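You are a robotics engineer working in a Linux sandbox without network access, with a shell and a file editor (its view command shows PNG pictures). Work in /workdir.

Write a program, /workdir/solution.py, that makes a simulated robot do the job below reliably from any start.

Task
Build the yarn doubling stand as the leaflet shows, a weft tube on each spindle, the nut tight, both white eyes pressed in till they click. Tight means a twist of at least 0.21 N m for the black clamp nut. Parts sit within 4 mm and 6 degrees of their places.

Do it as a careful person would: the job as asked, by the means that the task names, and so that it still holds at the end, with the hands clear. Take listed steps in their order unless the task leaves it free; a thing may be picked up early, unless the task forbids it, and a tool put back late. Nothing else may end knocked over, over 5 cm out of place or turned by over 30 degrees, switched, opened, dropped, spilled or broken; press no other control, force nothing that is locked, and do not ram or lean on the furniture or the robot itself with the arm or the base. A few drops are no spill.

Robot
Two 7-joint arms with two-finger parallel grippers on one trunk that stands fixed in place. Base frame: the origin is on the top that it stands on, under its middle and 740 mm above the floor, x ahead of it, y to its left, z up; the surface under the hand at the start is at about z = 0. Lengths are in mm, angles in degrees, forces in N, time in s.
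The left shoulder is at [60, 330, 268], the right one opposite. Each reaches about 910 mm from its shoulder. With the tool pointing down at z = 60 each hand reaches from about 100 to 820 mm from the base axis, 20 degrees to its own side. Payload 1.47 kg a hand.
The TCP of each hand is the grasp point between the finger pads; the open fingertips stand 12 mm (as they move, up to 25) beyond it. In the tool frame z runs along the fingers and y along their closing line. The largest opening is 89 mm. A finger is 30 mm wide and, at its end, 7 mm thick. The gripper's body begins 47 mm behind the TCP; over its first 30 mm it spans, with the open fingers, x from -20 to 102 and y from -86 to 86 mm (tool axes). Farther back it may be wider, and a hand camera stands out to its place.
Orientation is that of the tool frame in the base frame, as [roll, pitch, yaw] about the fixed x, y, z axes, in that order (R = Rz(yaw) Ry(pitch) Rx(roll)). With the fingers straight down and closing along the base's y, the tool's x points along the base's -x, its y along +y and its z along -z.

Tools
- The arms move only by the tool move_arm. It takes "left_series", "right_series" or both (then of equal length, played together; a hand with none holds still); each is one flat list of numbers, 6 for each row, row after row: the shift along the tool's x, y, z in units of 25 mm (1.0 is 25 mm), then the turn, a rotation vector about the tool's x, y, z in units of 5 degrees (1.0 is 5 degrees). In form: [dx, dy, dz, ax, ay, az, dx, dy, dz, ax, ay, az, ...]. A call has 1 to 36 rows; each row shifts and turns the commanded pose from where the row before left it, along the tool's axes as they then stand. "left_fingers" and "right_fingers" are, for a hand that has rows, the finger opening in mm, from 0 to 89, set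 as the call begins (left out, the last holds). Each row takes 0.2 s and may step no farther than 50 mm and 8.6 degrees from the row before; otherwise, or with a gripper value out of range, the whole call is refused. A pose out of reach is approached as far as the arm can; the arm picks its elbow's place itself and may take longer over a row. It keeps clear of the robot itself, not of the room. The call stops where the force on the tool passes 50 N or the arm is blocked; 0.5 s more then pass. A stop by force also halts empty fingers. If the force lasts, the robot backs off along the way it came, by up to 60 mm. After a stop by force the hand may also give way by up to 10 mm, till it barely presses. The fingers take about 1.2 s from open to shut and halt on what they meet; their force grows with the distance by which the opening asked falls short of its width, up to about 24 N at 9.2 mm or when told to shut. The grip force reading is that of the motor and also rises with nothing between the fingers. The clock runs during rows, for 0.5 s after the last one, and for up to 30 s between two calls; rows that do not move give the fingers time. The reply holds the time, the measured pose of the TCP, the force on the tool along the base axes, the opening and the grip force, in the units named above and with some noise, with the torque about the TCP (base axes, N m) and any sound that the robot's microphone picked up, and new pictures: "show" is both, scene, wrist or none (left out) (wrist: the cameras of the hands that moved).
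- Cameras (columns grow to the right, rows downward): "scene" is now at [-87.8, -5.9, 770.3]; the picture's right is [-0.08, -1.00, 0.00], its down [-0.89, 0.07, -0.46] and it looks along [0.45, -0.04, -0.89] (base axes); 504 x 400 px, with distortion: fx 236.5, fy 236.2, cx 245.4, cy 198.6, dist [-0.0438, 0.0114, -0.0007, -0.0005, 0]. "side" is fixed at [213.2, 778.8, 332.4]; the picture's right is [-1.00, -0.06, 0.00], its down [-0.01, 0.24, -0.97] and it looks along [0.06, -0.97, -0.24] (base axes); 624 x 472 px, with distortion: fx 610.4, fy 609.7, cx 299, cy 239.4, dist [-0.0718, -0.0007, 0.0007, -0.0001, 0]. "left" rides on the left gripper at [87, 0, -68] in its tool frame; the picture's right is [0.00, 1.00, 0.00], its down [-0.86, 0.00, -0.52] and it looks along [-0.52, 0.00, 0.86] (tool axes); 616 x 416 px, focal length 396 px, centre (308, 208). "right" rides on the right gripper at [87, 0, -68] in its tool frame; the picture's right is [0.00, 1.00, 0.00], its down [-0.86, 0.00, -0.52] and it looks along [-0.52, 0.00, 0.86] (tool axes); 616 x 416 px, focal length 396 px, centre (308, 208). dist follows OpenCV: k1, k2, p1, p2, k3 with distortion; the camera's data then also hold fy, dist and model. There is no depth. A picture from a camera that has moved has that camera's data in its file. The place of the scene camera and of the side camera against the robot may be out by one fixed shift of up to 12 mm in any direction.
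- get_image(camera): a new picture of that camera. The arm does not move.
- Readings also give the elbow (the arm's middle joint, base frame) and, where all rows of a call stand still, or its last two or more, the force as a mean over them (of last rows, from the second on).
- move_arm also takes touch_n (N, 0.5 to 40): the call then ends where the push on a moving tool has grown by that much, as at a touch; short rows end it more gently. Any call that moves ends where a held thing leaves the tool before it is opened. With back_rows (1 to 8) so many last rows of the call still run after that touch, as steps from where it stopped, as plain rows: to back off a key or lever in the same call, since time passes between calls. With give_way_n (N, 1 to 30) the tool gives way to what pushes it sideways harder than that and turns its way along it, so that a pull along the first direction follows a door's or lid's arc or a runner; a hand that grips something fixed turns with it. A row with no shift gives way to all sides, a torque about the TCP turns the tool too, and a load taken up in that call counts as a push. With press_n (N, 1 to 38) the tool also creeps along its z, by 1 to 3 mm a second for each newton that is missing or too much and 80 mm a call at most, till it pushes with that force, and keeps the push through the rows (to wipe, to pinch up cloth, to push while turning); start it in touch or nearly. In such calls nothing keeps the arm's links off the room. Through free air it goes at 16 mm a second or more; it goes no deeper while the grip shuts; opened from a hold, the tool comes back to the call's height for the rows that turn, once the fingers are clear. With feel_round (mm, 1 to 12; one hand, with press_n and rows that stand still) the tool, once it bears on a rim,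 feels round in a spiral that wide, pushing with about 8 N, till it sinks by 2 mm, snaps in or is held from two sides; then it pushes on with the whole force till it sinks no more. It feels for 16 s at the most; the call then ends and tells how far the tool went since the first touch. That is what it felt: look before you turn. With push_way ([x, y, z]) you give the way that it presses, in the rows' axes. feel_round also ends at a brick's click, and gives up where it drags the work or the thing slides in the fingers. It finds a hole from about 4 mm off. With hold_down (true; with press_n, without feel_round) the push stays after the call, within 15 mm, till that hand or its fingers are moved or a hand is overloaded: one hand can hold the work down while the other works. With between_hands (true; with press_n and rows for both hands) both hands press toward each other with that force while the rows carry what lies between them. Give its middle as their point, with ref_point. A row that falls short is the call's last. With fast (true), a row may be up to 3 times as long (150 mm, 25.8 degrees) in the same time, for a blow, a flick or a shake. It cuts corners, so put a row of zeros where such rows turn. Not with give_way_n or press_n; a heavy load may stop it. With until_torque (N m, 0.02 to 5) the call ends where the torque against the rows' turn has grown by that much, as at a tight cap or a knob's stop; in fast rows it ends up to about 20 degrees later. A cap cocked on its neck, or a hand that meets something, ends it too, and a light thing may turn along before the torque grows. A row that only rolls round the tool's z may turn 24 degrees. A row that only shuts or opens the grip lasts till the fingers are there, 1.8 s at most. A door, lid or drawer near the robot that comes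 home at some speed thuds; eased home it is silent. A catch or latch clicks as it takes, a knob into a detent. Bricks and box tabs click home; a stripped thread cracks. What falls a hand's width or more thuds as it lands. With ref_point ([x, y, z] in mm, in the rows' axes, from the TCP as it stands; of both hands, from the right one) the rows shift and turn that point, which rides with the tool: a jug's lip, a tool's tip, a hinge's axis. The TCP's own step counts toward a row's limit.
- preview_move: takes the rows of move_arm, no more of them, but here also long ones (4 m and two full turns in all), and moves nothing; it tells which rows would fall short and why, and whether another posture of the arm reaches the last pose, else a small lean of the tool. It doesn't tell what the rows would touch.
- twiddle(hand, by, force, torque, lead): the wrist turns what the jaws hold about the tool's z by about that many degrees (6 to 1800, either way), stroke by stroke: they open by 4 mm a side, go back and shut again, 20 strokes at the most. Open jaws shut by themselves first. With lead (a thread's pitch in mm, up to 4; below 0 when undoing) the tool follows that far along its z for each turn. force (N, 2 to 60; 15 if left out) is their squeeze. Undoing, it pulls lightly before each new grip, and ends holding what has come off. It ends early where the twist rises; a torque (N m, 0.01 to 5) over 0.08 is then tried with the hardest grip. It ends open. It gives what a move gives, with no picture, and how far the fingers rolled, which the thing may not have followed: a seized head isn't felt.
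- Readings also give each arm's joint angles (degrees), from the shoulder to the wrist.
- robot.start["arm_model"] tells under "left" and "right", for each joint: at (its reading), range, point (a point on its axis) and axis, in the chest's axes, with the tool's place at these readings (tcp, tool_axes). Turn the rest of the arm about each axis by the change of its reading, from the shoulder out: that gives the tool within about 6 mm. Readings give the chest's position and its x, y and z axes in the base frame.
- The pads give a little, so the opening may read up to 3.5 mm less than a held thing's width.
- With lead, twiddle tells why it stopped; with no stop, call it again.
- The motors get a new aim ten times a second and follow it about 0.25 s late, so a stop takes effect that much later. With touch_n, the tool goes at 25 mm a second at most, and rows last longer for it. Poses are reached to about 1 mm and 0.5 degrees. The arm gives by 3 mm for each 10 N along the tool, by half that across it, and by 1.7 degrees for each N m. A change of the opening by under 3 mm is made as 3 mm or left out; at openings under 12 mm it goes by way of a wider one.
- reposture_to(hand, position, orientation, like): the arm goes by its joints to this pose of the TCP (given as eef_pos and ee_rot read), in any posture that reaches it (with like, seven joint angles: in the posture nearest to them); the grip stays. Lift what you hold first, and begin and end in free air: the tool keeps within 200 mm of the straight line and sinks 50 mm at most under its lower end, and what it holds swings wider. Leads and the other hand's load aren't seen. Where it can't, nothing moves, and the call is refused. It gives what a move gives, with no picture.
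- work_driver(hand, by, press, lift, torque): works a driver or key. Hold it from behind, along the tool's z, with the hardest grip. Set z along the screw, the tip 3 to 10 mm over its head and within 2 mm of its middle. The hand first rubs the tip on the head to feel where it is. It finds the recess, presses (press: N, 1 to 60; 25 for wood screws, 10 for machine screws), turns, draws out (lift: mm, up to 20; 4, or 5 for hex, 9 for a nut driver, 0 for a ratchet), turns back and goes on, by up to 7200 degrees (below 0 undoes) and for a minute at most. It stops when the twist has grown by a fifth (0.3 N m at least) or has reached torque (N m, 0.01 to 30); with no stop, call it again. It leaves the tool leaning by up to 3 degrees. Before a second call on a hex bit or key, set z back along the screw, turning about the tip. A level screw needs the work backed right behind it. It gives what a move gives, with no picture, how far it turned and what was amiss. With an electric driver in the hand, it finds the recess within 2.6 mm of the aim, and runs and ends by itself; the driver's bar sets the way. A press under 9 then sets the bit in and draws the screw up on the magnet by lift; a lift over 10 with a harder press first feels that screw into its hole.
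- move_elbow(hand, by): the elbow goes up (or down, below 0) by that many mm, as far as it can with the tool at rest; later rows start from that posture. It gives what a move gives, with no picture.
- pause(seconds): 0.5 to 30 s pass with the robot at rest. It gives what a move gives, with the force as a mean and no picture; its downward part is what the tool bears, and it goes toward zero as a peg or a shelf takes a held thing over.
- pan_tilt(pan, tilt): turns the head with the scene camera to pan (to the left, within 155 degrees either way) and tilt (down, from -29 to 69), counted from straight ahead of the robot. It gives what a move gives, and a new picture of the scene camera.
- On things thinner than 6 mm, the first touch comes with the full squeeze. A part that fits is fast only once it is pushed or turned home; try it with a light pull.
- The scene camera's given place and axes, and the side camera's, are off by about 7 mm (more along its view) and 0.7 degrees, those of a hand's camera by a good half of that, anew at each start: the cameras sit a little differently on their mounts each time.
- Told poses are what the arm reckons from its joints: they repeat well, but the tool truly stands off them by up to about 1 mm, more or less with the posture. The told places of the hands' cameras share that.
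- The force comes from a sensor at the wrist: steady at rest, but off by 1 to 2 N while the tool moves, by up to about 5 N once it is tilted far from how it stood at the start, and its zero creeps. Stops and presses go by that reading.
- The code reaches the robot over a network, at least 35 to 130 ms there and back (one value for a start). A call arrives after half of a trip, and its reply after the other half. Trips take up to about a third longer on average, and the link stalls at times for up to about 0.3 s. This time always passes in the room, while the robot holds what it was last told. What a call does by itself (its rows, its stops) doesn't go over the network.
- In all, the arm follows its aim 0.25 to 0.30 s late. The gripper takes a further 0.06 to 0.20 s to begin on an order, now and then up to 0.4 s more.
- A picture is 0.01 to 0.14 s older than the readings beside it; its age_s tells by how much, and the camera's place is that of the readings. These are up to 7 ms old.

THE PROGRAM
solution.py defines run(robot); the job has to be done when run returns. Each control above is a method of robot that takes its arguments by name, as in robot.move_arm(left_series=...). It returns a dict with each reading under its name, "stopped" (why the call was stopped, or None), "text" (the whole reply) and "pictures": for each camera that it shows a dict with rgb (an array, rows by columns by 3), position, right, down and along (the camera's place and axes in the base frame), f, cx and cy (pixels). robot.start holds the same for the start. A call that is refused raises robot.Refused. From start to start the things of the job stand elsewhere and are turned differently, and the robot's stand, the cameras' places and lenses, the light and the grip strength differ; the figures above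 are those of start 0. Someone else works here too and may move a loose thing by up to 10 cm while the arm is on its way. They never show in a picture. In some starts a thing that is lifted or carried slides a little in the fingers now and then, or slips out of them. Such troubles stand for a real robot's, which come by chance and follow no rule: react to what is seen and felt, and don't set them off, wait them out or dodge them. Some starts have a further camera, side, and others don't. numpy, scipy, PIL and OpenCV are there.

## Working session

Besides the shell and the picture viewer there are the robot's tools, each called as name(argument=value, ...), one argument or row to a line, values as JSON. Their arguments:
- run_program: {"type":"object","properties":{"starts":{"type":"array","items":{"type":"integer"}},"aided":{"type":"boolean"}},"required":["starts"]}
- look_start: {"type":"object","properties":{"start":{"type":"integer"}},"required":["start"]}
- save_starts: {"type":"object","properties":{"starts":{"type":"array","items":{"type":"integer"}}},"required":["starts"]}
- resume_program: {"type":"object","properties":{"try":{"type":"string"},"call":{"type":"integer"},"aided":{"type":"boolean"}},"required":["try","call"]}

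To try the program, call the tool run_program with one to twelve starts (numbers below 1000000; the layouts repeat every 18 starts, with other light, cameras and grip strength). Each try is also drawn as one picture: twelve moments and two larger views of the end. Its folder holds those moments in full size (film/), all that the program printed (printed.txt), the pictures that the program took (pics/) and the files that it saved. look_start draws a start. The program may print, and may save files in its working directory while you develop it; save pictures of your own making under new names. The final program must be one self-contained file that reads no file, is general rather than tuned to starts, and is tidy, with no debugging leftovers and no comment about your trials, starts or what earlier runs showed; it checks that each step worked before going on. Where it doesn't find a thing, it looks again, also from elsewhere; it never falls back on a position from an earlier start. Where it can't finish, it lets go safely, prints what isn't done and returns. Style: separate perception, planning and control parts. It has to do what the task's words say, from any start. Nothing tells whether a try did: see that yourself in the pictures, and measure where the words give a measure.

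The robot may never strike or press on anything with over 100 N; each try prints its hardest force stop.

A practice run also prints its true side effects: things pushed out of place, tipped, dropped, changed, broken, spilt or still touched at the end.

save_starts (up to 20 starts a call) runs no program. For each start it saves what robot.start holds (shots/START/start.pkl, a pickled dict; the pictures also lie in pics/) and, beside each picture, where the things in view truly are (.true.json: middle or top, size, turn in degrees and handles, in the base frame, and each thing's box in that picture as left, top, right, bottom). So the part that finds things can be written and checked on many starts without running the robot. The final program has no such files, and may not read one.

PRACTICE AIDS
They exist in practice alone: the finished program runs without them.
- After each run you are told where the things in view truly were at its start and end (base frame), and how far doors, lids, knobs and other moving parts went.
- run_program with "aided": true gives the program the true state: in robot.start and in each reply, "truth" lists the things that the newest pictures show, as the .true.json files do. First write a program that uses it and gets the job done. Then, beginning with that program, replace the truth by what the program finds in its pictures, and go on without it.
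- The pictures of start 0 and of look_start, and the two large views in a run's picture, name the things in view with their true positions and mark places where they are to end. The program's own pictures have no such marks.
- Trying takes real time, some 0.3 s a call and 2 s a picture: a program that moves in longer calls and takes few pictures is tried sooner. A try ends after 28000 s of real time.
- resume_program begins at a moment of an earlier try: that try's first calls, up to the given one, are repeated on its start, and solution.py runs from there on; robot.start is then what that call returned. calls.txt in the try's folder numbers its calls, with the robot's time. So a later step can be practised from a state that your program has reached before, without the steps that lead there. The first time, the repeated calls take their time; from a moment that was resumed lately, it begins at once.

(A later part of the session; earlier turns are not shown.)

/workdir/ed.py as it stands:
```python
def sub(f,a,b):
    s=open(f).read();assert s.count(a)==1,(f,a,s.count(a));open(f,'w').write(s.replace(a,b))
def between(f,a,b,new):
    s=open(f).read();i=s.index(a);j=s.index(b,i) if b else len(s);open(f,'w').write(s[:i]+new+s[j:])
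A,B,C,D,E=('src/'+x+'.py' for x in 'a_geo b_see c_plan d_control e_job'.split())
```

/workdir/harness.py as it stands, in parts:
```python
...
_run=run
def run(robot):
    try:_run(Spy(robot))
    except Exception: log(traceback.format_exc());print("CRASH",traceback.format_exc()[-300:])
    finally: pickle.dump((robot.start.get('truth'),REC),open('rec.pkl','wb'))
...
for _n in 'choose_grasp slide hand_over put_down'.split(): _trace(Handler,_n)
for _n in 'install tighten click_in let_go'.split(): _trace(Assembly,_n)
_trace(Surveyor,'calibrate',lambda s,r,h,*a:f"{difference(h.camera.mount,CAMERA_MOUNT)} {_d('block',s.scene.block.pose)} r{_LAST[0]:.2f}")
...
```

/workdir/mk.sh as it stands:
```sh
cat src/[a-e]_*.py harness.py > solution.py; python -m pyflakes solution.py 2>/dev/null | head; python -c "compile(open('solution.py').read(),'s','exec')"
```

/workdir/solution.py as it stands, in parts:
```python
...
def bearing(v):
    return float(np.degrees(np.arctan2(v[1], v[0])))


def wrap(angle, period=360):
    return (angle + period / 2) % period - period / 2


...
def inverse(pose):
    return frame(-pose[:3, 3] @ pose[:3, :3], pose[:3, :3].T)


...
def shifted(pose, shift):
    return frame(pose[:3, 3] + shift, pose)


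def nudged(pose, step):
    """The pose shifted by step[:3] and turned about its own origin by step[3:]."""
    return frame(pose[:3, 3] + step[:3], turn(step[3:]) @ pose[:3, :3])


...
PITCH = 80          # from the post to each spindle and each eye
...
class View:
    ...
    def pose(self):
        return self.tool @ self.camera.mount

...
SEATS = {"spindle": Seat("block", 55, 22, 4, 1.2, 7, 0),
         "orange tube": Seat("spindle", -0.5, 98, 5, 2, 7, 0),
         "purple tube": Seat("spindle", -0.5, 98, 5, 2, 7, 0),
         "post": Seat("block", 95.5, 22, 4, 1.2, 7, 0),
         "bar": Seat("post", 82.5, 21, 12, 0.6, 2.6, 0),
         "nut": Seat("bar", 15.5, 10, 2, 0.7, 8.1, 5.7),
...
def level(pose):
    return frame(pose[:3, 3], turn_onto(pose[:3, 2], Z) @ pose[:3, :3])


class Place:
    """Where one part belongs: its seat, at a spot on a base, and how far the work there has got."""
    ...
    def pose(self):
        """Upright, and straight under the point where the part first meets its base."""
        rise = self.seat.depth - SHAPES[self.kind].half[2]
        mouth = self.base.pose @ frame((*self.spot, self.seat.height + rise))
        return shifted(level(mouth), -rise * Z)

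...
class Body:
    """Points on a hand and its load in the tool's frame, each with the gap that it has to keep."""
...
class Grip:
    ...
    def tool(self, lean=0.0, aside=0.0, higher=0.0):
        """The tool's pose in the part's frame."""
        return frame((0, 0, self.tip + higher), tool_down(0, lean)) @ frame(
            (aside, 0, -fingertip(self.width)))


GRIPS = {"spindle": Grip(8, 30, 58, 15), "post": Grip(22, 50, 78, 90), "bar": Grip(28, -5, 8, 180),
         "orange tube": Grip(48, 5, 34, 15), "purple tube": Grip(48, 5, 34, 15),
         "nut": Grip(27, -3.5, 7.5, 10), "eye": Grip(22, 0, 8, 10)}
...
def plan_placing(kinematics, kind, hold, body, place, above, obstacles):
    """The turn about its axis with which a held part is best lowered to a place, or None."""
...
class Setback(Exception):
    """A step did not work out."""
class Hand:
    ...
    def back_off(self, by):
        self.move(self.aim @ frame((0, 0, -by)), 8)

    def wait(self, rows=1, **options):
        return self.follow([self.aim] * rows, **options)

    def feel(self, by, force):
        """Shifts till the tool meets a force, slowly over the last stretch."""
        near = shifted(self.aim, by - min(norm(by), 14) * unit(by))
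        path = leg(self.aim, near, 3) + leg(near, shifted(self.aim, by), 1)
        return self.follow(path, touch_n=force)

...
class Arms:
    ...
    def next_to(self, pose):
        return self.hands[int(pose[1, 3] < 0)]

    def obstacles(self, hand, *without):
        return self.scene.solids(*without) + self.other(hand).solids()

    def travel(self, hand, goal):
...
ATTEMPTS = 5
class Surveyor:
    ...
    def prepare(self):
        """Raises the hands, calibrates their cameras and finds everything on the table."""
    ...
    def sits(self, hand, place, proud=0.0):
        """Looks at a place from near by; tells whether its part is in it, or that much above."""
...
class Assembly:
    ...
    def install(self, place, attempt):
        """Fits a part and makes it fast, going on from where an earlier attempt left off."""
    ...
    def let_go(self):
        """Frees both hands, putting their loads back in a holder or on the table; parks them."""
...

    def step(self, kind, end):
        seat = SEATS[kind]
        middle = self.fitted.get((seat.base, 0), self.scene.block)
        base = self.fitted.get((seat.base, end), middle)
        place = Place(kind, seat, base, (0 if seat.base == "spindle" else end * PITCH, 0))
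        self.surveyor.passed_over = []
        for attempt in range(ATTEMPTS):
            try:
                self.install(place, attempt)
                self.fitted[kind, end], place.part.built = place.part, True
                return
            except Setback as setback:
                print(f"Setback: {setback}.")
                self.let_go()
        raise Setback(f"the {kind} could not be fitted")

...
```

run_program(
  starts=[1000,1001,1002,1003,1004,1005,1006,1007,1008,1009],
)

```text
start 1000: the program ran to its end; ended at 1089 s after 464 calls; force stops 0; side effects: none; picture: runs/029_start1000/film.png
truly, at the start (base frame, mm): dark oak block middle [237.0, 78.0, 17.0], turned 36.0 degrees; steel spindle middle [340.0, 367.0, 68.0], turned -96.0 degrees; orange weft tube middle [232.0, 408.0, 44.0], turned -131.0 degrees; steel spindle middle [331.0, 287.0, 68.0], turned -96.0 degrees; purple weft tube middle [321.0, 425.0, 42.0], turned 91.0 degrees; square post middle [385.0, -270.0, 109.0], turned -90.0 degrees; guide bar middle [310.0, -175.0, 14.0], turned 0.0 degrees; black clamp nut middle [205.0, -242.0, 14.0], turned -49.0 degrees; white thread eye middle [266.0, -119.0, 10.0], turned -179.0 degrees; white thread eye middle [306.0, -221.0, 16.0], turned 9.0 degrees; doubling stand leaflet middle [554.0, -55.0, 133.0], turned -89.0 degrees; blue towel middle [240.0, 616.0, 26.0], its own corners [[184.0, 530.0, 9.0], [217.0, 585.0, 1.0], [275.0, 700.0, 1.0], [180.0, 580.0, 14.0]], 16% lying open; fittings board middle [310.0, -230.0, 13.0], turned -90.0 degrees; weft board middle [291.0, 332.0, 14.0], turned -96.0 degrees
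truly, at the end (base frame, mm): dark oak block middle [237.0, 78.0, 17.0], turned 36.0 degrees; steel spindle middle [173.0, 31.0, 72.0], turned -144.0 degrees; orange weft tube middle [301.0, 124.0, 72.0], turned -175.0 degrees; steel spindle middle [302.0, 126.0, 72.0], turned -98.0 degrees; purple weft tube middle [175.0, 30.0, 72.0], turned 5.0 degrees; square post middle [237.0, 78.0, 113.0], turned -54.0 degrees; guide bar middle [237.0, 78.0, 195.0], turned 37.0 degrees; black clamp nut middle [237.0, 78.0, 210.0], turned -14.0 degrees; white thread eye middle [173.0, 30.0, 203.0], turned -151.0 degrees; white thread eye middle [301.0, 127.0, 203.0], turned 52.0 degrees; weft board middle [291.0, 332.0, 14.0], turned -96.0 degrees; fittings board middle [310.0, -230.0, 13.0], turned -90.0 degrees; blue towel middle [240.0, 616.0, 26.0], its own corners [[184.0, 530.0, 9.0], [217.0, 585.0, 1.0], [275.0, 700.0, 1.0], [180.0, 580.0, 14.0]], 16% lying open
The stand is built.

start 1001: the program ran to its end; ended at 1077 s after 440 calls; force stops 0; side effects: none; picture: runs/029_start1001/film.png
truly, at the start (base frame, mm): dark oak block middle [286.0, -97.0, 17.0], turned -143.0 degrees; steel spindle middle [358.0, 226.0, 68.0], turned -87.0 degrees; orange weft tube middle [272.0, 185.0, 44.0], turned -23.0 degrees; steel spindle middle [361.0, 146.0, 68.0], turned -87.0 degrees; purple weft tube middle [250.0, 102.0, 44.0], turned -154.0 degrees; square post middle [385.0, -420.0, 109.0], turned -90.0 degrees; guide bar middle [310.0, -325.0, 14.0], turned 0.0 degrees; black clamp nut middle [236.0, -269.0, 8.0], turned 90.0 degrees; white thread eye middle [240.0, -392.0, 18.0], turned -90.0 degrees; white thread eye middle [351.0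, -377.0, 16.0], turned -69.0 degrees; doubling stand leaflet middle [552.0, -110.0, 133.0], turned -90.0 degrees; fittings board middle [310.0, -380.0, 13.0], turned -90.0 degrees; weft board middle [314.0, 184.0, 14.0], turned -87.0 degrees
truly, at the end (base frame, mm): dark oak block middle [286.0, -97.0, 17.0], turned -143.0 degrees; steel spindle middle [350.0, -48.0, 72.0], turned -98.0 degrees; orange weft tube middle [350.0, -48.0, 72.0], turned -13.0 degrees; steel spindle middle [223.0, -145.0, 72.0], turned -98.0 degrees; purple weft tube middle [223.0, -144.0, 72.0], turned -143.0 degrees; square post middle [287.0, -97.0, 113.0], turned -53.0 degrees; guide bar middle [286.0, -96.0, 195.0], turned 37.0 degrees; black clamp nut middle [287.0, -97.0, 210.0], turned 113.0 degrees; white thread eye middle [222.0, -144.0, 203.0], turned -22.0 degrees; white thread eye middle [350.0, -48.0, 203.0], turned 41.0 degrees; fittings board middle [310.0, -380.0, 13.0], turned -90.0 degrees; blue towel middle [240.0, 466.0, 26.0], its own corners [[184.0, 380.0, 9.0], [217.0, 435.0, 1.0], [275.0, 550.0, 1.0], [180.0, 430.0, 14.0]], 16% lying open; weft board middle [314.0, 184.0, 14.0], turned -88.0 degrees; doubling stand leaflet middle [552.0, -110.0, 133.0], turned -90.0 degrees
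The stand is built.

start 1002: the program ran to its end; ended at 1034 s after 407 calls; force stops 0; side effects: none; picture: runs/029_start1002/film.png
truly, at the start (base frame, mm): dark oak block middle [322.0, -44.0, 17.0], turned -17.0 degrees; steel spindle middle [396.0, 255.0, 68.0], turned -92.0 degrees; orange weft tube middle [446.0, 132.0, 41.0], turned -94.0 degrees; steel spindle middle [393.0, 175.0, 68.0], turned -92.0 degrees; purple weft tube middle [268.0, 169.0, 44.0], turned -17.0 degrees; square post middle [435.0, -370.0, 109.0], turned -90.0 degrees; guide bar middle [332.0, -223.0, 8.0], turned 2.0 degrees; black clamp nut middle [387.0, -397.0, 14.0], turned -117.0 degrees; white thread eye middle [302.0, -298.0, 16.0], turned 135.0 degrees; white thread eye middle [168.0, -403.0, 10.0], turned 26.0 degrees; fittings board middle [360.0, -330.0, 13.0], turned -90.0 degrees; weft board middle [349.0, 217.0, 14.0], turned -92.0 degrees; doubling stand leaflet middle [617.0, -68.0, 133.0], turned -90.0 degrees
truly, at the end (base frame, mm): dark oak block middle [322.0, -44.0, 17.0], turned -17.0 degrees; steel spindle middle [398.0, -67.0, 72.0], turned -107.0 degrees; orange weft tube middle [246.0, -21.0, 72.0], turned -109.0 degrees; steel spindle middle [245.0, -20.0, 72.0], turned -107.0 degrees; purple weft tube middle [398.0, -68.0, 72.0], turned 1.0 degrees; square post middle [321.0, -44.0, 113.0], turned -17.0 degrees; guide bar middle [321.0, -44.0, 195.0], turned -15.0 degrees; black clamp nut middle [321.0, -44.0, 210.0], turned -116.0 degrees; white thread eye middle [244.0, -23.0, 203.0], turned 122.0 degrees; white thread eye middle [399.0, -65.0, 203.0], turned 127.0 degrees; blue towel middle [290.0, 516.0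, 26.0], its own corners [[234.0, 430.0, 9.0], [267.0, 485.0, 1.0], [325.0, 600.0, 1.0], [230.0, 480.0, 14.0]], 16% lying open; fittings board middle [360.0, -330.0, 13.0], turned -90.0 degrees; weft board middle [349.0, 217.0, 14.0], turned -92.0 degrees
The stand is built.

start 1003: the program ran to its end; ended at 1120 s after 456 calls; force stops 0; side effects: none; picture: runs/029_start1003/film.png
truly, at the start (base frame, mm): dark oak block middle [355.0, -58.0, 17.0], turned 8.0 degrees; steel spindle middle [398.0, 306.0, 68.0], turned -78.0 degrees; orange weft tube middle [251.0, 323.0, 42.0], turned 147.0 degrees; steel spindle middle [414.0, 227.0, 68.0], turned -78.0 degrees; purple weft tube middle [349.0, 284.0, 44.0], turned -119.0 degrees; square post middle [435.0, -370.0, 109.0], turned -90.0 degrees; guide bar middle [360.0, -275.0, 14.0], turned 0.0 degrees; black clamp nut middle [411.0, -220.0, 8.0], turned 76.0 degrees; white thread eye middle [250.0, -329.0, 16.0], turned -7.0 degrees; white thread eye middle [331.0, -224.0, 10.0], turned 2.0 degrees; weft board middle [362.0, 257.0, 14.0], turned -78.0 degrees; fittings board middle [360.0, -330.0, 13.0], turned -90.0 degrees; doubling stand leaflet middle [613.0, -81.0, 133.0], turned -91.0 degrees
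truly, at the end (base frame, mm): dark oak block middle [355.0, -58.0, 17.0], turned 8.0 degrees; steel spindle middle [434.0, -46.0, 72.0], turned -97.0 degrees; orange weft tube middle [433.0, -46.0, 72.0], turned 114.0 degrees; steel spindle middle [275.0, -69.0, 72.0], turned -112.0 degrees; purple weft tube middle [276.0, -69.0, 72.0], turned -159.0 degrees; square post middle [355.0, -58.0, 113.0], turned -82.0 degrees; guide bar middle [355.0, -58.0, 195.0], turned 8.0 degrees; black clamp nut middle [355.0, -58.0, 210.0], turned 2.0 degrees; white thread eye middle [276.0, -68.0, 203.0], turned 45.0 degrees; white thread eye middle [434.0, -47.0, 203.0], turned 60.0 degrees; blue towel middle [290.0, 516.0, 26.0], its own corners [[234.0, 430.0, 9.0], [267.0, 485.0, 1.0], [325.0, 600.0, 1.0], [230.0, 480.0, 14.0]], 16% lying open; fittings board middle [360.0, -330.0, 13.0], turned -90.0 degrees; weft board middle [362.0, 257.0, 14.0], turned -78.0 degrees
Setback: the post slipped out of the fingers.
The stand is built.

start 1004: the program ran to its end; ended at 1079 s after 430 calls; force stops 0; side effects: none; picture: runs/029_start1004/film.png
truly, at the start (base frame, mm): dark oak block middle [237.0, 11.0, 17.0], turned 21.0 degrees; steel spindle middle [339.0, 363.0, 68.0], turned -93.0 degrees; orange weft tube middle [205.0, 264.0, 44.0], turned 27.0 degrees; steel spindle middle [335.0, 283.0, 68.0], turned -93.0 degrees; purple weft tube middle [390.0, 276.0, 41.0], turned 15.0 degrees; square post middle [390.0, -300.0, 109.0], turned -92.0 degrees; guide bar middle [414.0, -233.0, 14.0], turned 7.0 degrees; black clamp nut middle [190.0, -304.0, 10.0], turned 85.0 degrees; white thread eye middle [284.0, -246.0, 16.0], turned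 -67.0 degrees; white thread eye middle [227.0, -237.0, 17.0], turned -133.0 degrees; doubling stand leaflet middle [560.0, 50.0, 133.0], turned -90.0 degrees; fittings board middle [316.0, -257.0, 13.0], turned -92.0 degrees; weft board middle [292.0, 325.0, 14.0], turned -93.0 degrees
truly, at the end (base frame, mm): dark oak block middle [237.0, 11.0, 17.0], turned 21.0 degrees; steel spindle middle [162.0, -18.0, 72.0], turned -144.0 degrees; orange weft tube middle [310.0, 40.0, 72.0], turned 51.0 degrees; steel spindle middle [311.0, 39.0, 72.0], turned -112.0 degrees; purple weft tube middle [161.0, -18.0, 72.0], turned -67.0 degrees; square post middle [237.0, 11.0, 113.0], turned -69.0 degrees; guide bar middle [237.0, 10.0, 195.0], turned 22.0 degrees; black clamp nut middle [237.0, 11.0, 210.0], turned 74.0 degrees; white thread eye middle [311.0, 41.0, 203.0], turned -15.0 degrees; white thread eye middle [163.0, -21.0, 203.0], turned -175.0 degrees; weft board middle [292.0, 325.0, 14.0], turned -93.0 degrees; fittings board middle [316.0, -257.0, 13.0], turned -92.0 degrees; blue towel middle [240.0, 616.0, 26.0], its own corners [[184.0, 530.0, 9.0], [217.0, 585.0, 1.0], [275.0, 700.0, 1.0], [180.0, 580.0, 14.0]], 16% lying open
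The stand is built.

start 1005: the program ran to its end; ended at 1092 s after 463 calls; force stops 0; side effects: none; picture: runs/029_start1005/film.png
truly, at the start (base frame, mm): dark oak block middle [314.0, 51.0, 17.0], turned 171.0 degrees; steel spindle middle [385.0, 344.0, 68.0], turned -100.0 degrees; orange weft tube middle [429.0, 273.0, 41.0], turned -169.0 degrees; steel spindle middle [371.0, 266.0, 68.0], turned -100.0 degrees; purple weft tube middle [259.0, 268.0, 44.0], turned 31.0 degrees; square post middle [434.0, -319.0, 109.0], turned -96.0 degrees; guide bar middle [368.0, -179.0, 13.0], turned 2.0 degrees; black clamp nut middle [335.0, -304.0, 14.0], turned 144.0 degrees; white thread eye middle [416.0, -261.0, 16.0], turned -100.0 degrees; white thread eye middle [230.0, -309.0, 10.0], turned -93.0 degrees; weft board middle [334.0, 313.0, 14.0], turned -100.0 degrees; doubling stand leaflet middle [609.0, 14.0, 133.0], turned -91.0 degrees; fittings board middle [364.0, -271.0, 13.0], turned -96.0 degrees
truly, at the end (base frame, mm): dark oak block middle [314.0, 51.0, 17.0], turned 170.0 degrees; steel spindle middle [393.0, 38.0, 72.0], turned -114.0 degrees; orange weft tube middle [234.0, 64.0, 72.0], turned 174.0 degrees; steel spindle middle [235.0, 64.0, 72.0], turned -115.0 degrees; purple weft tube middle [393.0, 38.0, 72.0], turned 24.0 degrees; square post middle [314.0, 51.0, 113.0], turned -10.0 degrees; guide bar middle [314.0, 51.0, 195.0], turned -10.0 degrees; black clamp nut middle [314.0, 51.0, 210.0], turned 168.0 degrees; white thread eye middle [236.0, 66.0, 203.0], turned -97.0 degrees; white thread eye middle [393.0, 37.0, 203.0], turned 104.0 degrees; weft board middle [334.0, 313.0, 14.0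], turned -100.0 degrees; blue towel middle [290.0, 566.0, 26.0], its own corners [[234.0, 480.0, 9.0], [267.0, 535.0, 1.0], [325.0, 650.0, 1.0], [230.0, 530.0, 14.0]], 16% lying open; fittings board middle [364.0, -271.0, 13.0], turned -96.0 degrees
The stand is built.

start 1006: the program ran to its end; ended at 1051 s after 410 calls; force stops 0; side effects: none; picture: runs/029_start1006/film.png
truly, at the start (base frame, mm): dark oak block middle [273.0, -30.0, 17.0], turned 146.0 degrees; steel spindle middle [340.0, 280.0, 68.0], turned -98.0 degrees; orange weft tube middle [298.0, 319.0, 44.0], turned 83.0 degrees; steel spindle middle [329.0, 201.0, 68.0], turned -98.0 degrees; purple weft tube middle [190.0, 219.0, 42.0], turned 81.0 degrees; square post middle [385.0, -370.0, 109.0], turned -90.0 degrees; guide bar middle [257.0, -307.0, 14.0], turned 2.0 degrees; black clamp nut middle [336.0, -385.0, 14.0], turned -73.0 degrees; white thread eye middle [329.0, -231.0, 10.0], turned -4.0 degrees; white thread eye middle [240.0, -392.0, 18.0], turned -90.0 degrees; doubling stand leaflet middle [558.0, -59.0, 133.0], turned -91.0 degrees; fittings board middle [310.0, -330.0, 13.0], turned -90.0 degrees; weft board middle [290.0, 247.0, 14.0], turned -98.0 degrees
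truly, at the end (base frame, mm): dark oak block middle [273.0, -30.0, 17.0], turned 146.0 degrees; steel spindle middle [339.0, -74.0, 72.0], turned -112.0 degrees; orange weft tube middle [208.0, 15.0, 72.0], turned 41.0 degrees; steel spindle middle [207.0, 15.0, 72.0], turned -109.0 degrees; purple weft tube middle [339.0, -73.0, 72.0], turned 129.0 degrees; square post middle [273.0, -30.0, 113.0], turned -34.0 degrees; guide bar middle [273.0, -30.0, 195.0], turned -33.0 degrees; black clamp nut middle [273.0, -30.0, 210.0], turned -68.0 degrees; white thread eye middle [206.0, 14.0, 203.0], turned 52.0 degrees; white thread eye middle [340.0, -74.0, 203.0], turned -20.0 degrees; fittings board middle [310.0, -330.0, 13.0], turned -90.0 degrees; blue towel middle [240.0, 516.0, 26.0], its own corners [[184.0, 430.0, 9.0], [217.0, 485.0, 1.0], [275.0, 600.0, 1.0], [180.0, 480.0, 14.0]], 16% lying open; weft board middle [290.0, 247.0, 14.0], turned -98.0 degrees
The stand is built.

start 1007: the program ran to its end; ended at 1089 s after 435 calls; force stops 0; side effects: none; picture: runs/029_start1007/film.png
truly, at the start (base frame, mm): dark oak block middle [301.0, -30.0, 17.0], turned 46.0 degrees; steel spindle middle [352.0, 333.0, 68.0], turned -69.0 degrees; orange weft tube middle [431.0, 288.0, 41.0], turned 0.0 degrees; steel spindle middle [381.0, 259.0, 68.0], turned -69.0 degrees; purple weft tube middle [256.0, 279.0, 44.0], turned -87.0 degrees; square post middle [435.0, -320.0, 109.0], turned -90.0 degrees; guide bar middle [360.0, -225.0, 14.0], turned 0.0 degrees; black clamp nut middle [446.0, -268.0, 14.0], turned -99.0 degrees; white thread eye middle [349.0, -277.0, 16.0], turned -59.0 degrees; white thread eye middle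 [203.0, -308.0, 10.0], turned -58.0 degrees; weft board middle [324.0, 280.0, 14.0], turned -69.0 degrees; fittings board middle [360.0, -280.0, 13.0], turned -90.0 degrees; doubling stand leaflet middle [610.0, 0.0, 133.0], turned -90.0 degrees
truly, at the end (base frame, mm): dark oak block middle [301.0, -30.0, 17.0], turned 46.0 degrees; steel spindle middle [357.0, 28.0, 72.0], turned -89.0 degrees; orange weft tube middle [356.0, 27.0, 72.0], turned -20.0 degrees; steel spindle middle [246.0, -88.0, 72.0], turned -89.0 degrees; purple weft tube middle [247.0, -87.0, 72.0], turned -96.0 degrees; square post middle [302.0, -30.0, 113.0], turned -44.0 degrees; guide bar middle [302.0, -30.0, 195.0], turned 46.0 degrees; black clamp nut middle [302.0, -30.0, 210.0], turned 180.0 degrees; white thread eye middle [358.0, 27.0, 203.0], turned -11.0 degrees; white thread eye middle [246.0, -88.0, 203.0], turned -20.0 degrees; blue towel middle [290.0, 566.0, 26.0], its own corners [[234.0, 480.0, 9.0], [267.0, 535.0, 1.0], [325.0, 650.0, 1.0], [230.0, 530.0, 14.0]], 16% lying open; fittings board middle [360.0, -280.0, 13.0], turned -90.0 degrees; weft board middle [324.0, 280.0, 14.0], turned -69.0 degrees
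The stand is built.

start 1008: the program ran to its end; ended at 1120 s after 445 calls; force stops 0; side effects: none; picture: runs/029_start1008/film.png
truly, at the start (base frame, mm): dark oak block middle [248.0, -116.0, 17.0], turned 12.0 degrees; steel spindle middle [333.0, 286.0, 68.0], turned -91.0 degrees; orange weft tube middle [391.0, 290.0, 41.0], turned -69.0 degrees; steel spindle middle [332.0, 206.0, 68.0], turned -91.0 degrees; purple weft tube middle [366.0, 147.0, 41.0], turned -106.0 degrees; square post middle [385.0, -370.0, 109.0], turned -90.0 degrees; guide bar middle [310.0, -275.0, 14.0], turned 0.0 degrees; black clamp nut middle [274.0, -326.0, 14.0], turned 88.0 degrees; white thread eye middle [370.0, -324.0, 16.0], turned 98.0 degrees; white thread eye middle [198.0, -357.0, 16.0], turned -56.0 degrees; doubling stand leaflet middle [553.0, -90.0, 133.0], turned -90.0 degrees; weft board middle [288.0, 247.0, 14.0], turned -91.0 degrees; fittings board middle [310.0, -330.0, 13.0], turned -90.0 degrees
truly, at the end (base frame, mm): dark oak block middle [248.0, -116.0, 17.0], turned 12.0 degrees; steel spindle middle [170.0, -133.0, 72.0], turned -138.0 degrees; orange weft tube middle [326.0, -98.0, 72.0], turned -98.0 degrees; steel spindle middle [326.0, -99.0, 72.0], turned -108.0 degrees; purple weft tube middle [171.0, -133.0, 72.0], turned -107.0 degrees; square post middle [248.0, -116.0, 113.0], turned -78.0 degrees; guide bar middle [249.0, -115.0, 195.0], turned 12.0 degrees; black clamp nut middle [248.0, -116.0, 210.0], turned 138.0 degrees; white thread eye middle [327.0, -98.0, 203.0], turned -126.0 degrees; white thread eye middle [170.0, -132.0, 203.0], turned 28.0 degrees; fittings board middle [309.0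, -330.0, 13.0], turned -90.0 degrees; blue towel middle [240.0, 516.0, 26.0], its own corners [[184.0, 430.0, 9.0], [217.0, 485.0, 1.0], [275.0, 600.0, 1.0], [180.0, 480.0, 14.0]], 16% lying open; weft board middle [288.0, 247.0, 14.0], turned -91.0 degrees; doubling stand leaflet middle [553.0, -90.0, 133.0], turned -90.0 degrees
The stand is built.

start 1009: the program ran to its end; ended at 1227 s after 514 calls; force stops 0; side effects: none; picture: runs/029_start1009/film.png
truly, at the start (base frame, mm): dark oak block middle [239.0, 17.0, 17.0], turned 166.0 degrees; steel spindle middle [329.0, 383.0, 68.0], turned -93.0 degrees; orange weft tube middle [384.0, 329.0, 41.0], turned 123.0 degrees; steel spindle middle [325.0, 303.0, 68.0], turned -93.0 degrees; purple weft tube middle [254.0, 329.0, 44.0], turned -154.0 degrees; square post middle [372.0, -274.0, 109.0], turned -94.0 degrees; guide bar middle [312.0, -153.0, 14.0], turned -23.0 degrees; black clamp nut middle [283.0, -276.0, 14.0], turned -116.0 degrees; white thread eye middle [195.0, -222.0, 16.0], turned 107.0 degrees; white thread eye middle [289.0, -224.0, 16.0], turned 154.0 degrees; blue towel middle [240.0, 616.0, 26.0], its own corners [[184.0, 530.0, 9.0], [217.0, 585.0, 1.0], [275.0, 700.0, 1.0], [180.0, 580.0, 14.0]], 16% lying open; doubling stand leaflet middle [550.0, 56.0, 133.0], turned -94.0 degrees; fittings board middle [300.0, -228.0, 13.0], turned -94.0 degrees; weft board middle [282.0, 345.0, 14.0], turned -93.0 degrees
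truly, at the end (base frame, mm): dark oak block middle [239.0, 17.0, 17.0], turned 166.0 degrees; steel spindle middle [317.0, -3.0, 72.0], turned -49.0 degrees; orange weft tube middle [162.0, 35.0, 72.0], turned 67.0 degrees; steel spindle middle [162.0, 36.0, 72.0], turned -133.0 degrees; purple weft tube middle [318.0, -3.0, 72.0], turned 175.0 degrees; square post middle [239.0, 17.0, 113.0], turned -14.0 degrees; guide bar middle [239.0, 17.0, 195.0], turned -14.0 degrees; black clamp nut middle [239.0, 17.0, 210.0], turned -103.0 degrees; white thread eye middle [316.0, -2.0, 203.0], turned 166.0 degrees; white thread eye middle [161.0, 37.0, 203.0], turned -123.0 degrees; weft board middle [282.0, 345.0, 14.0], turned -93.0 degrees; fittings board middle [300.0, -228.0, 13.0], turned -94.0 degrees; blue towel middle [240.0, 616.0, 26.0], its own corners [[184.0, 530.0, 9.0], [217.0, 585.0, 1.0], [275.0, 700.0, 1.0], [180.0, 580.0, 14.0]], 16% lying open
Setback: the spindle slipped out of the fingers.
The stand is built.
```

```bash
cd /workdir && cp solution.py solution_029.py && python - <<'E'
exec(open('ed.py').read())
between(E,'    def step(','def run(','''    def place_of(self, kind, end):
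        seat = SEATS[kind]
        middle = self.fitted.get((seat.base, 0), self.scene.block)
        base = self.fitted.get((seat.base, end), middle)
        place = Place(kind, seat, base, (0 if seat.base == "spindle" else end * PITCH, 0))
        place.part = self.fitted.get((kind, end))
        return place

    def step(self, kind, end):
        place, self.surveyor.passed_over = self.place_of(kind, end), []
        for attempt in range(ATTEMPTS):
            try:
                self.install(place, attempt)
                self.fitted[kind, end], place.part.built = place.part, True
                return
            except Setback as setback:
                print(f"Setback: {setback}.")
                self.let_go()
        raise Setback(f"the {kind} could not be fitted")

    def square_bar(self):
        """Pinches the bar into line with the block where the post's play has left it askew."""
        place, grip = self.place_of("bar", 0), GRIPS["bar"]
        bar, hand, hold = place.part, self.arms.next_to(place.pose), inverse(grip.tool(aside=42))
        for _ in range(3):
            if not self.surveyor.sits(hand, place):
                raise Setback("the bar was not seen in its place")
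            skew = wrap(bearing(bar.pose[:3, 0]) - bearing(self.scene.block.pose[:3, 0]), 180)
            if abs(skew) < 0.9:
                return
            square, opening = level(nudged(bar.pose, np.r_[0, 0, 0, -skew * Z])), grip.width + 14
            spin = plan_placing(hand.kinematics, "bar", hold, Body(opening), square, 45,
                                self.arms.obstacles(hand, bar))
            if spin is None:
                break
            hand.wait(fingers=opening)
            self.arms.travel(hand, shifted(square @ spin @ inverse(hold), 45 * Z))
            if not hand.feel(-45 * Z, 4):
                hand.wait(3, fingers=grip.width - 4)
                hand.wait(2, fingers=opening)
            hand.back_off(70)
        raise Setback("the bar may still be a little askew")

    def build(self):
        try:
            self.surveyor.prepare()
            for step in self.STEPS:
                self.step(*step)
            self.square_bar()
            print("The stand is built.")
        except Setback as setback:
            undone = [kind for kind, end in self.STEPS if (kind, end) not in self.fitted]
            print(f"Stopped, as {setback}. Not done: {', '.join(undone) or 'squaring the bar'}.")
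        self.let_go()


''')
sub('harness.py','install tighten','square_bar install tighten')
E
python lint.py; sh mk.sh; python rs.py 020_start77 471 9 9; sed -i 's/    def prep(): a.let_go();.*/    def prep(): a.let_go()/' solution.py; tail -1 runs/025_start77/calls.txt
```

```text
unused def run
unused run
attrs set() long [] lines 2150
502 1213.6 s move_arm
```

```bash
cd /workdir && ls && wc -l src/*.py && tail -60 solution.py
```

```text
dev.py
drop.py
ed.py
exp1.py
exp2.py
exp3.py
harness.py
hs.py
kin0.py
lg.sh
lib0.py
lint.py
mk.sh
mont.py
mounts.pkl
o0.txt
o1.txt
o2.txt
pics
rect.py
res0.pkl
res1.pkl
rs.py
runs
shots
solution.py
solution_029.py
src
src_012
src_015
src_028
st.sh
start0
sv.py
t1.py
t10.py
t11.py
t12.py
t13.py
t14.py
t15.py
t16.py
t17.py
t2.py
t3.py
t4.py
t5.py
t6.py
t7.py
t8.py
t9.py
tab.py
wrap.py
   318 src/a_geo.py
   540 src/b_see.py
   517 src/c_plan.py
   262 src/d_control.py
   513 src/e_job.py
  2150 total
    REC.append(dict(pic=c,tag=TAG[0],side=self.side,p=v.tool[:3,3],R=v.tool[:3,:3],w=self.opening,truth=SPY.truth,mount=self.camera.mount,call=SPY.n))
    return v
Hand.look=_spy_look
def tlog(*kinds): log('TRUTH',' '.join(f"{t['name'].split()[-1]} {t['centre']} y{t['yaw']} t{t['tilt']} {t['foot_top_z']}".replace('.0','') for t in SPY.truth or [] if KIND.get(t['name']) in kinds))
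_run=run
def run(robot):
    try:_run(Spy(robot))
    except Exception: log(traceback.format_exc());print("CRASH",traceback.format_exc()[-300:])
    finally: pickle.dump((robot.start.get('truth'),REC),open('rec.pkl','wb'))
import functools
def _near(kind,P):
    c=[t for t in SPY.truth or [] if KIND.get(t['name'])==kind]
    if not c: return ''
    t=min(c,key=lambda t:norm(np.array(t['centre'])-P[:3,3]));return f"err {(P[:3,3]-t['centre']).round(1)} tilt {t['tilt']}"
def _d(kind,P): return f"{kind} {P[:3,3].round(1)} tilt {angle_between(P[:3,2],Z):.1f} {_near(kind,P)}"
_LAST=[0];SCENES={}
def _keep(f):
    def g(*a,**k): r=f(*a,**k);_LAST[0]=r if np.isscalar(r) else r[0];return r
    return g
rating=_keep(rating);best_fit=_keep(best_fit);fit_widely=_keep(fit_widely)
def _trace(cls,name,after=None):
    f=getattr(cls,name)
    def g(self,*a,**k):
        old=TAG[0];TAG[0]=name if name!='check_hold' else 'hold '+a[0].load.kind
        if name in('choose_grasp','put_down','let_go','survey'): SCENES[SPY.n]=([(t.kind,t.pose,t.built) for t in self.scene.things],[(x.pose,x.half,x.round) for x in self.scene.fixtures]);pickle.dump(SCENES,open('scenes.pkl','wb'))
        if not after: log('>',name,'#%d'%SPY.n,*[getattr(x,'kind',x) for x in a if isinstance(x,(str,int,Place))])
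        try: r=f(self,*a,**k)
        except Setback as e:
            if not hasattr(e,'seen'): e.seen=1;log('!! SETBACK #%d'%SPY.n,name,e)
            raise
        finally: TAG[0]=old
        if after: log('=',name,'#%d v%d'%(SPY.n,len(REC)-1),after(self,r,*a))
        return r
    setattr(cls,name,g)
def _hold(s,v,h,*a):
    REC[-1]['hold']=h.hold
    return f"{h.hold[:3,3].round(1)} {np.degrees(h.hold[:2,2]).round(1)} r{rating(h.load.shape,h.load_pose,[v],s.scene.solids()):.2f} w{h.opening} {_near(h.load.kind,h.load_pose)}"
for _n in 'survey sight_block'.split(): _trace(Surveyor,_n)
for _n in 'choose_grasp slide hand_over put_down'.split(): _trace(Handler,_n)
for _n in 'square_bar install tighten click_in let_go'.split(): _trace(Assembly,_n)
_trace(Surveyor,'calibrate',lambda s,r,h,*a:f"{difference(h.camera.mount,CAMERA_MOUNT)} {_d('block',s.scene.block.pose)} r{_LAST[0]:.2f}")
_trace(Surveyor,'find_block',lambda s,r,h,*a:f"{_d('block',s.scene.block.pose)} yaw {bearing(s.scene.block.pose[:3,0]):.1f}")
_trace(Surveyor,'take_stock',lambda s,r,*a:str([k for k in SHAPES if s.scene.missing(k)])+' '.join(f"{t.kind[:4]}{t.pose[:3,3].round().astype(int)}" for t in s.scene.things if not t.built))
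_trace(Surveyor,'inspect',lambda s,r,p,*a:f"{r} r{_LAST[0]:.2f} {_d(p.kind,p.pose)}")
_trace(Handler,'close_in',lambda s,r,h,p,g,*a:f"r{_LAST[0]:.2f} {'FPM'[g.purpose]} lean {angle_between(g.tool[:3,2],-Z):.0f} open {g.opening-g.width:.0f} {_d(p.kind,p.pose)}")
_trace(Surveyor,'check_hold',_hold)
_trace(Assembly,'line_up',lambda s,r,h,p,*a:f"r{_LAST[0]:.2f} {_d(p.base.kind,p.base.pose)}")
for _n in('enter','push_home'):_trace(Assembly,_n,lambda s,r,h,p,*a:f"{r} {(h.load_pose[:3,3]-p.pose[:3,3]).round(1)} F{h.force}")
_trace(Surveyor,'sits',lambda s,r,h,p,*a:f"{r} r{_LAST[0]:.2f} {difference(p.part.pose,p.pose).round(1)} {_d(p.kind,p.part.pose)}")

def _run(robot):
    a=Assembly(robot);sc=a.scene
    sc.things=[Thing(k,np.array(P),b) for k,P,b in [('block', [[-0.9821687520469482, -0.18800143634120287, 4.935747721274292e-05, 328.10306629100563], [0.18800143574783423, -0.9821687532631344, -1.643985554605991e-05, 31.621109981539423], [5.156808831415534e-05, -6.867435824618475e-06, 0.9999999986467818, 16.862503157965058], [0.0, 0.0, 0.0, 1.0]], True), ('fittings board', [[0.010316025165612884, 0.9999467883568391, 8.923284106861688e-06, 360.00497382510605], [-0.9999467883696899, 0.010316025099390114, 7.435802099326442e-06, -281.41358304298905], [7.343353605263154e-06, -8.999517205949795e-06, 0.9999999999325418, 0.0006846689424712175], [0.0, 0.0, 0.0, 1.0]], False), ('weft board', [[0.2151612300547719, 0.9765785401282813, -6.498673646081804e-06, 349.9255524188279], [-0.9765785400765686, 0.2151612301154028, 1.0823341015892915e-05, 296.5393934644322], [1.1968105184420762e-05, 4.017701855442855e-06, 0.9999999999203112, 0.000485473400484745], [0.0, 0.0, 0.0, 1.0]], False), ('spindle', [[-0.9837130596788145, -0.179745975561302, -2.2064405365147988e-05, 404.8212319926125], [0.17974593649777007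, -0.9837129133890015, 0.0005498583825321315, 16.129918306188575], [-0.0001205398718727415, 0.0005369368846651049, 0.999999848584447, 72.15592002602284], [0.0, 0.0, 0.0, 1.0]], True), ('spindle', [[-0.9835907557995758, -0.18033544505464208, 0.005324693657092337, 247.8378841172429], [0.18034169767346334, -0.9836037624884338, 0.0007144920057763511, 46.40254579754309], [0.00510854048136468, 0.001663032025685493, 0.9999855684651786, 72.50810917241442], [0.0, 0.0, 0.0, 1.0]], True), ('purple tube', [[-0.9837256467456987, -0.17966971698667206, -0.0016262634050045262, 403.9566488183765], [0.1796677766763725, -0.9837265246891527, 0.0012706876677533565, 15.218751787620064], [-0.0018281025412779461, 0.0009578209175051422, 0.9999978703078244, 72.00068178898599], [0.0, 0.0, 0.0, 1.0]], True), ('orange tube', [[-0.9835951777330904, -0.18036990817657172, 0.0026874829418611105, 247.45707422464247], [0.18035887684879293, -0.9835931382940615, -0.003900492617305046, 46.34492336840575], [0.0033469212761236392, -0.003351794324220401, 0.9999887817334621, 72.10976308881602], [0.0, 0.0, 0.0, 1.0]], True), ('post', [[-0.9836212263070928, -0.18024741533755959, -0.0003904129066500113, 328.2429199463635], [0.180247228705166, -0.9836212257265342, 0.00046994075643414494, 31.714779753797927], [-0.00046872402848757483, 0.00039187285866104415, 0.9999998133667032, 112.66266097439146], [0.0, 0.0, 0.0, 1.0]], True), ('bar', [[-0.9793615261423413, -0.2021162905260355, -7.884234392967402e-05, 327.3792062943736], [0.20211610983751127, -0.9793599582424126, -0.0017749184624498726, 31.79049208132909], [0.0002815249009578522, -0.001754222162008692, 0.9999984217229193, 194.8446542692203], [0.0, 0.0, 0.0, 1.0]], True), ('nut', [[-0.9842173499666889, -0.1768454705436689, 0.0064720609324350874, 327.93688857759804],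 [0.1768761506985504, -0.984222745989643, 0.004518140175777687, 31.877437919710296], [0.00557093695776593, 0.005591585175397552, 0.9999688489331217, 211.2349621805504], [0.0, 0.0, 0.0, 1.0]], True), ('eye', [[-0.9789066034202484, -0.20430588022609922, -0.0009844212754906642, 249.11604680123114], [0.2042686164897092, -0.9788002411585194, 0.014980661713737074, 47.87591799564363], [-0.004024189059646273, 0.014463582303194647, 0.9998872989939237, 203.7489846874924], [0.0, 0.0, 0.0, 1.0]], True), ('eye', [[-0.9793581416814876, -0.20203178787630857, 0.006386470829863213, 405.5099975962943], [0.20212255000891582, -0.9791367117522664, 0.020923060885779884, 16.581443094808822], [0.0020261046494551315, 0.021782019797075614, 0.9997606906222619, 203.62628960629823], [0.0, 0.0, 0.0, 1.0]], True)]]
    sc.block=[t for t in sc.things if t.kind=='block'][0];sc.fixtures=[TABLE]+[Solid(np.array(p),h,r) for p,h,r in [([[1.0, 0.0, 0.0, 0.0], [0.0, 1.0, 0.0, 0.0], [0.0, 0.0, 1.0, 400.0], [0.0, 0.0, 0.0, 1.0]], [50.0, 50.0, 400.0], True), ([[1.0, 0.0, 0.0, 59.768], [0.0, 1.0, 0.0, 330.124], [0.0, 0.0, 1.0, 165.0], [0.0, 0.0, 0.0, 1.0]], [62.0, 62.0, 165.0], True), ([[1.0, 0.0, 0.0, 60.032], [0.0, 1.0, 0.0, -329.876], [0.0, 0.0, 1.0, 165.0], [0.0, 0.0, 0.0, 1.0]], [62.0, 62.0, 165.0], True), ([[0.90630778703665, 0.0, 0.42261826174069944, 664.2490698180986], [0.0, 1.0, 0.0, -16.63602550551306], [-0.42261826174069944, 0.0, 0.90630778703665, 98.2158808166108], [0.0, 0.0, 0.0, 1.0]], [105.0, 220.33414729005162, 165.0], False)]]
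    for h in a.arms.hands: h.camera.mount=np.array({'left': [[-0.0005537761580234723, -0.8558309262922872, -0.5172553710998584, 88.83536357965271], [0.9999939467028253, -0.0022507588271899887, 0.002653420887956081, 0.1535668916264576], [-0.0034350967488040664, -0.5172507705981569, 0.855826992109935, -68.30186779302606], [0.0, 0.0, 0.0, 1.0]], 'right': [[-0.0015352324836388949, -0.8582512332969623, -0.5132274969284716, 92.04121125770394], [0.9999934206417079, -0.003004386682257737, 0.0020328142954172666, -4.915788383407993], [-0.003286599232852512, -0.5132209993783444, 0.8582501989866218, -68.53571313824936], [0.0, 0.0, 0.0, 1.0]]}[h.side])
    for h in a.arms.hands: m=robot.start['arm_model'][h.side];h.kinematics.tool=frame(robot.start['chest position'],np.array(robot.start['chest axes']).T)@frame(m['tcp'],np.array(m['tool_axes']).T)
    for t in sc.stand(): a.fitted[t.kind,int(round(carry(inverse(sc.block.pose),t.pose[:3,3])[0]/80))]=t
    a.STEPS=a.STEPS[9:9]
    def prep(): a.let_go()
    a.surveyor.prepare=prep;a.build()
```

resume_program(
  try="025_start77",
  call=502,
  aided=true,
)

```text
start 77: the program ran to its end; ended at 1261 s after 19 calls; force stops 0; side effects: none; picture: runs/030_start77/film.png
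truly, at the start (base frame, mm): dark oak block middle [328.0, 31.0, 17.0], turned -11.0 degrees; steel spindle middle [385.0, 347.0, 68.0], turned -78.0 degrees; orange weft tube middle [275.0, 347.0, 44.0], turned 101.0 degrees; steel spindle middle [401.0, 269.0, 68.0], turned -78.0 degrees; purple weft tube middle [293.0, 205.0, 44.0], turned -58.0 degrees; square post middle [435.0, -320.0, 109.0], turned -90.0 degrees; guide bar middle [305.0, -193.0, 14.0], turned -10.0 degrees; black clamp nut middle [424.0, -276.0, 14.0], turned 91.0 degrees; white thread eye middle [236.0, -280.0, 10.0], turned -45.0 degrees; white thread eye middle [366.0, -339.0, 16.0], turned -4.0 degrees; doubling stand leaflet middle [606.0, -16.0, 133.0], turned -90.0 degrees; weft board middle [349.0, 299.0, 14.0], turned -78.0 degrees; fittings board middle [360.0, -280.0, 13.0], turned -90.0 degrees
truly, at the end (base frame, mm): dark oak block middle [328.0, 31.0, 17.0], turned -11.0 degrees; steel spindle middle [249.0, 46.0, 72.0], turned -116.0 degrees; orange weft tube middle [248.0, 47.0, 72.0], turned 68.0 degrees; steel spindle middle [406.0, 16.0, 72.0], turned -86.0 degrees; purple weft tube middle [404.0, 16.0, 72.0], turned -100.0 degrees; square post middle [328.0, 31.0, 113.0], turned -11.0 degrees; guide bar middle [327.0, 32.0, 195.0], turned -11.0 degrees; black clamp nut middle [328.0, 31.0, 210.0], turned 22.0 degrees; white thread eye middle [406.0, 16.0, 203.0], turned -5.0 degrees; white thread eye middle [249.0, 47.0, 203.0], turned 82.0 degrees; weft board middle [349.0, 299.0, 14.0], turned -78.0 degrees; fittings board middle [360.0, -281.0, 13.0], turned -90.0 degrees; blue towel middle [290.0, 566.0, 26.0], its own corners [[234.0, 480.0, 9.0], [267.0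, 535.0, 1.0], [325.0, 650.0, 1.0], [230.0, 530.0, 14.0]], 16% lying open
The stand is built.
```

```bash
cd /workdir && cat st.sh; ls runs/030_start77; cat runs/030_start77/printed.txt | tail -20; cat runs/030_start77/log.txt 2>/dev/null | tail -20; cat runs/030_start77/calls.txt | tail -22 | cut -c1-200
```

```text
# st.sh dir pattern n : step trace from the first line matching pattern
grep -E '^(>|=|!!)' runs/$1/log.txt | awk -v p="$2" '$0~p{f=1} f' | grep -v take_stock | sed -E 's/ +/ /g; s/\[ /[/g; s/ \]/]/g' | cut -c1-${4:-150} | head -${3:-40}
calls.txt
film
film.png
log.txt
pics
printed.txt
rec.pkl
scenes.pkl
solution.py
The stand is built.
   #6 1228.9 l  series=2 [393.3, 28.1, 288.7] F [0.0, -0.5, -0.2] w 88.8   |T [0.07, -0.02, -0.03] [179.8, 23.9, -3.4] [20 12 17 92 10 96 33]
   view 1 left sits
= sits #6 v1 True r0.29 [-2.  -0.8  0.1 -0.4 -0.1  1.6] bar [326.2  30.9 195.2] tilt 0.4 err [-0.8 -1.1  0.2] tilt 0
   #7 1231.4 l  fingers=42.0 series=1 [393.3, 28.1, 288.7] F [0.0, -0.4, -0.1] w 42.0   |T [0.06, -0.03, -0.02] [179.8, 23.9, -3.4] [20 12 17 92 10 96 33]
   #8 1233.0 l  series=4 [367.4, 23.8, 260.0] F [0.3, -0.6, 0.0] w 42.0   |T [0.11, -0.01, 0.0] [180.0, 0.0, -10.9] [ 24  -8  20 120   3  68  31]
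   #9 1238.6 l  touch_n=4 series=25 [367.9, 23.1, 214.7] F [-0.2, -0.7, 0.1] w 42.0   |T [0.11, -0.06, 0.01] [-179.9, 0.0, -11.0] [ 24  -6  21 126   2  60  32]
   #10 1240.2 l  fingers=24.0 series=3 [368.0, 22.9, 215.8] F [-0.2, -0.8, 2.4] w 27.9   |T [0.14, -0.03, 0.0] [180.0, 0.1, -11.0] [ 24  -6  21 125   2  60  32]
   #11 1241.6 l  fingers=42.0 series=2 [367.7, 23.2, 215.4] F [-0.2, -0.6, 0.2] w 42.4   |T [0.09, -0.06, 0.01] [180.0, 0.1, -11.0] [ 24  -6  21 125   2  60  32]
   #12 1244.1 l  series=9 [367.0, 22.9, 286.1] F [-0.1, -0.8, 0.0] w 42.4   |T [0.13, -0.06, 0.0] [180.0, 0.0, -11.0] [ 23  -9  20 116   3  72  31]
   #13 1245.7 l  fingers=89.0 series=1 [367.0, 22.8, 285.8] F [0.0, -0.7, -0.2] w 88.8   |T [0.1, -0.04, 0.0] [180.0, 0.1, -11.0] [ 23  -9  20 116   3  72  31]
   #14 1249.2 l  series=14 [324.1, -33.5, 289.1] F [-0.1, -0.1, 0.4] w 88.8   |T [-0.01, -0.04, 0.0] [179.8, 23.8, -93.0] [ 34  13  31  92 -17  98 -27]
   #15 1250.2 l  series=2 [324.2, -33.6, 288.8] F [-0.3, -0.3, 0.3] w 88.8   |T [0.03, -0.07, -0.02] [179.9, 23.8, -92.9] [ 34  13  30  92 -17  98 -27]
   view 2 left sits
   #16 1253.9 l  series=15 [393.9, 28.1, 288.9] F [-0.6, -0.4, 0.3] w 88.8   |T [0.06, -0.09, -0.02] [179.8, 24.0, -3.2] [21 12 16 92 10 96 33]
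   #17 1254.9 l  series=2 [394.2, 28.1, 288.7] F [-0.1, -0.8, -0.3] w 88.8   |T [0.12, -0.04, -0.04] [179.9, 24.2, -3.1] [21 12 16 92 10 97 33]
   view 3 left sits
= sits #17 v3 True r0.32 [-1.4 -1.   0.1 -0.3  0.  -0.1] bar [326.8  30.8 195.3] tilt 0.3 err [-0.2 -1.2  0.3] tilt 0
> let_go #17
   #18 1257.4 l  series=6 [412.7, 27.7, 329.9] F [0.1, -0.5, -0.5] w 88.8   |T [0.08, 0.0, -0.03] [179.9, 24.2, -3.1] [ 21  16  15  80   9 105  34]
   #19 1260.8 l  series=14 [371.8, 420.0, 329.9] F [-0.3, -0.9, -0.1] w 88.8   |T [0.13, -0.08, 0.05] [179.8, -19.7, -0.4] [  3 -49 -16 144 -10  64  -8]
500 1210.3 s move_arm
501 1211.2 s move_arm
502 1213.6 s move_arm
503 1215.4 s move_arm
504 1219.3 s move_arm
505 1223.2 s move_arm
506 1224.2 s move_arm
507 1227.9 s move_arm
508 1228.9 s move_arm
509 1231.4 s move_arm
510 1233.0 s move_arm
511 1238.6 s move_arm
512 1240.2 s move_arm
513 1241.6 s move_arm
514 1244.1 s move_arm
515 1245.7 s move_arm
516 1249.2 s move_arm
517 1250.2 s move_arm
518 1253.9 s move_arm
519 1254.9 s move_arm
520 1257.4 s move_arm
521 1260.8 s move_arm
```

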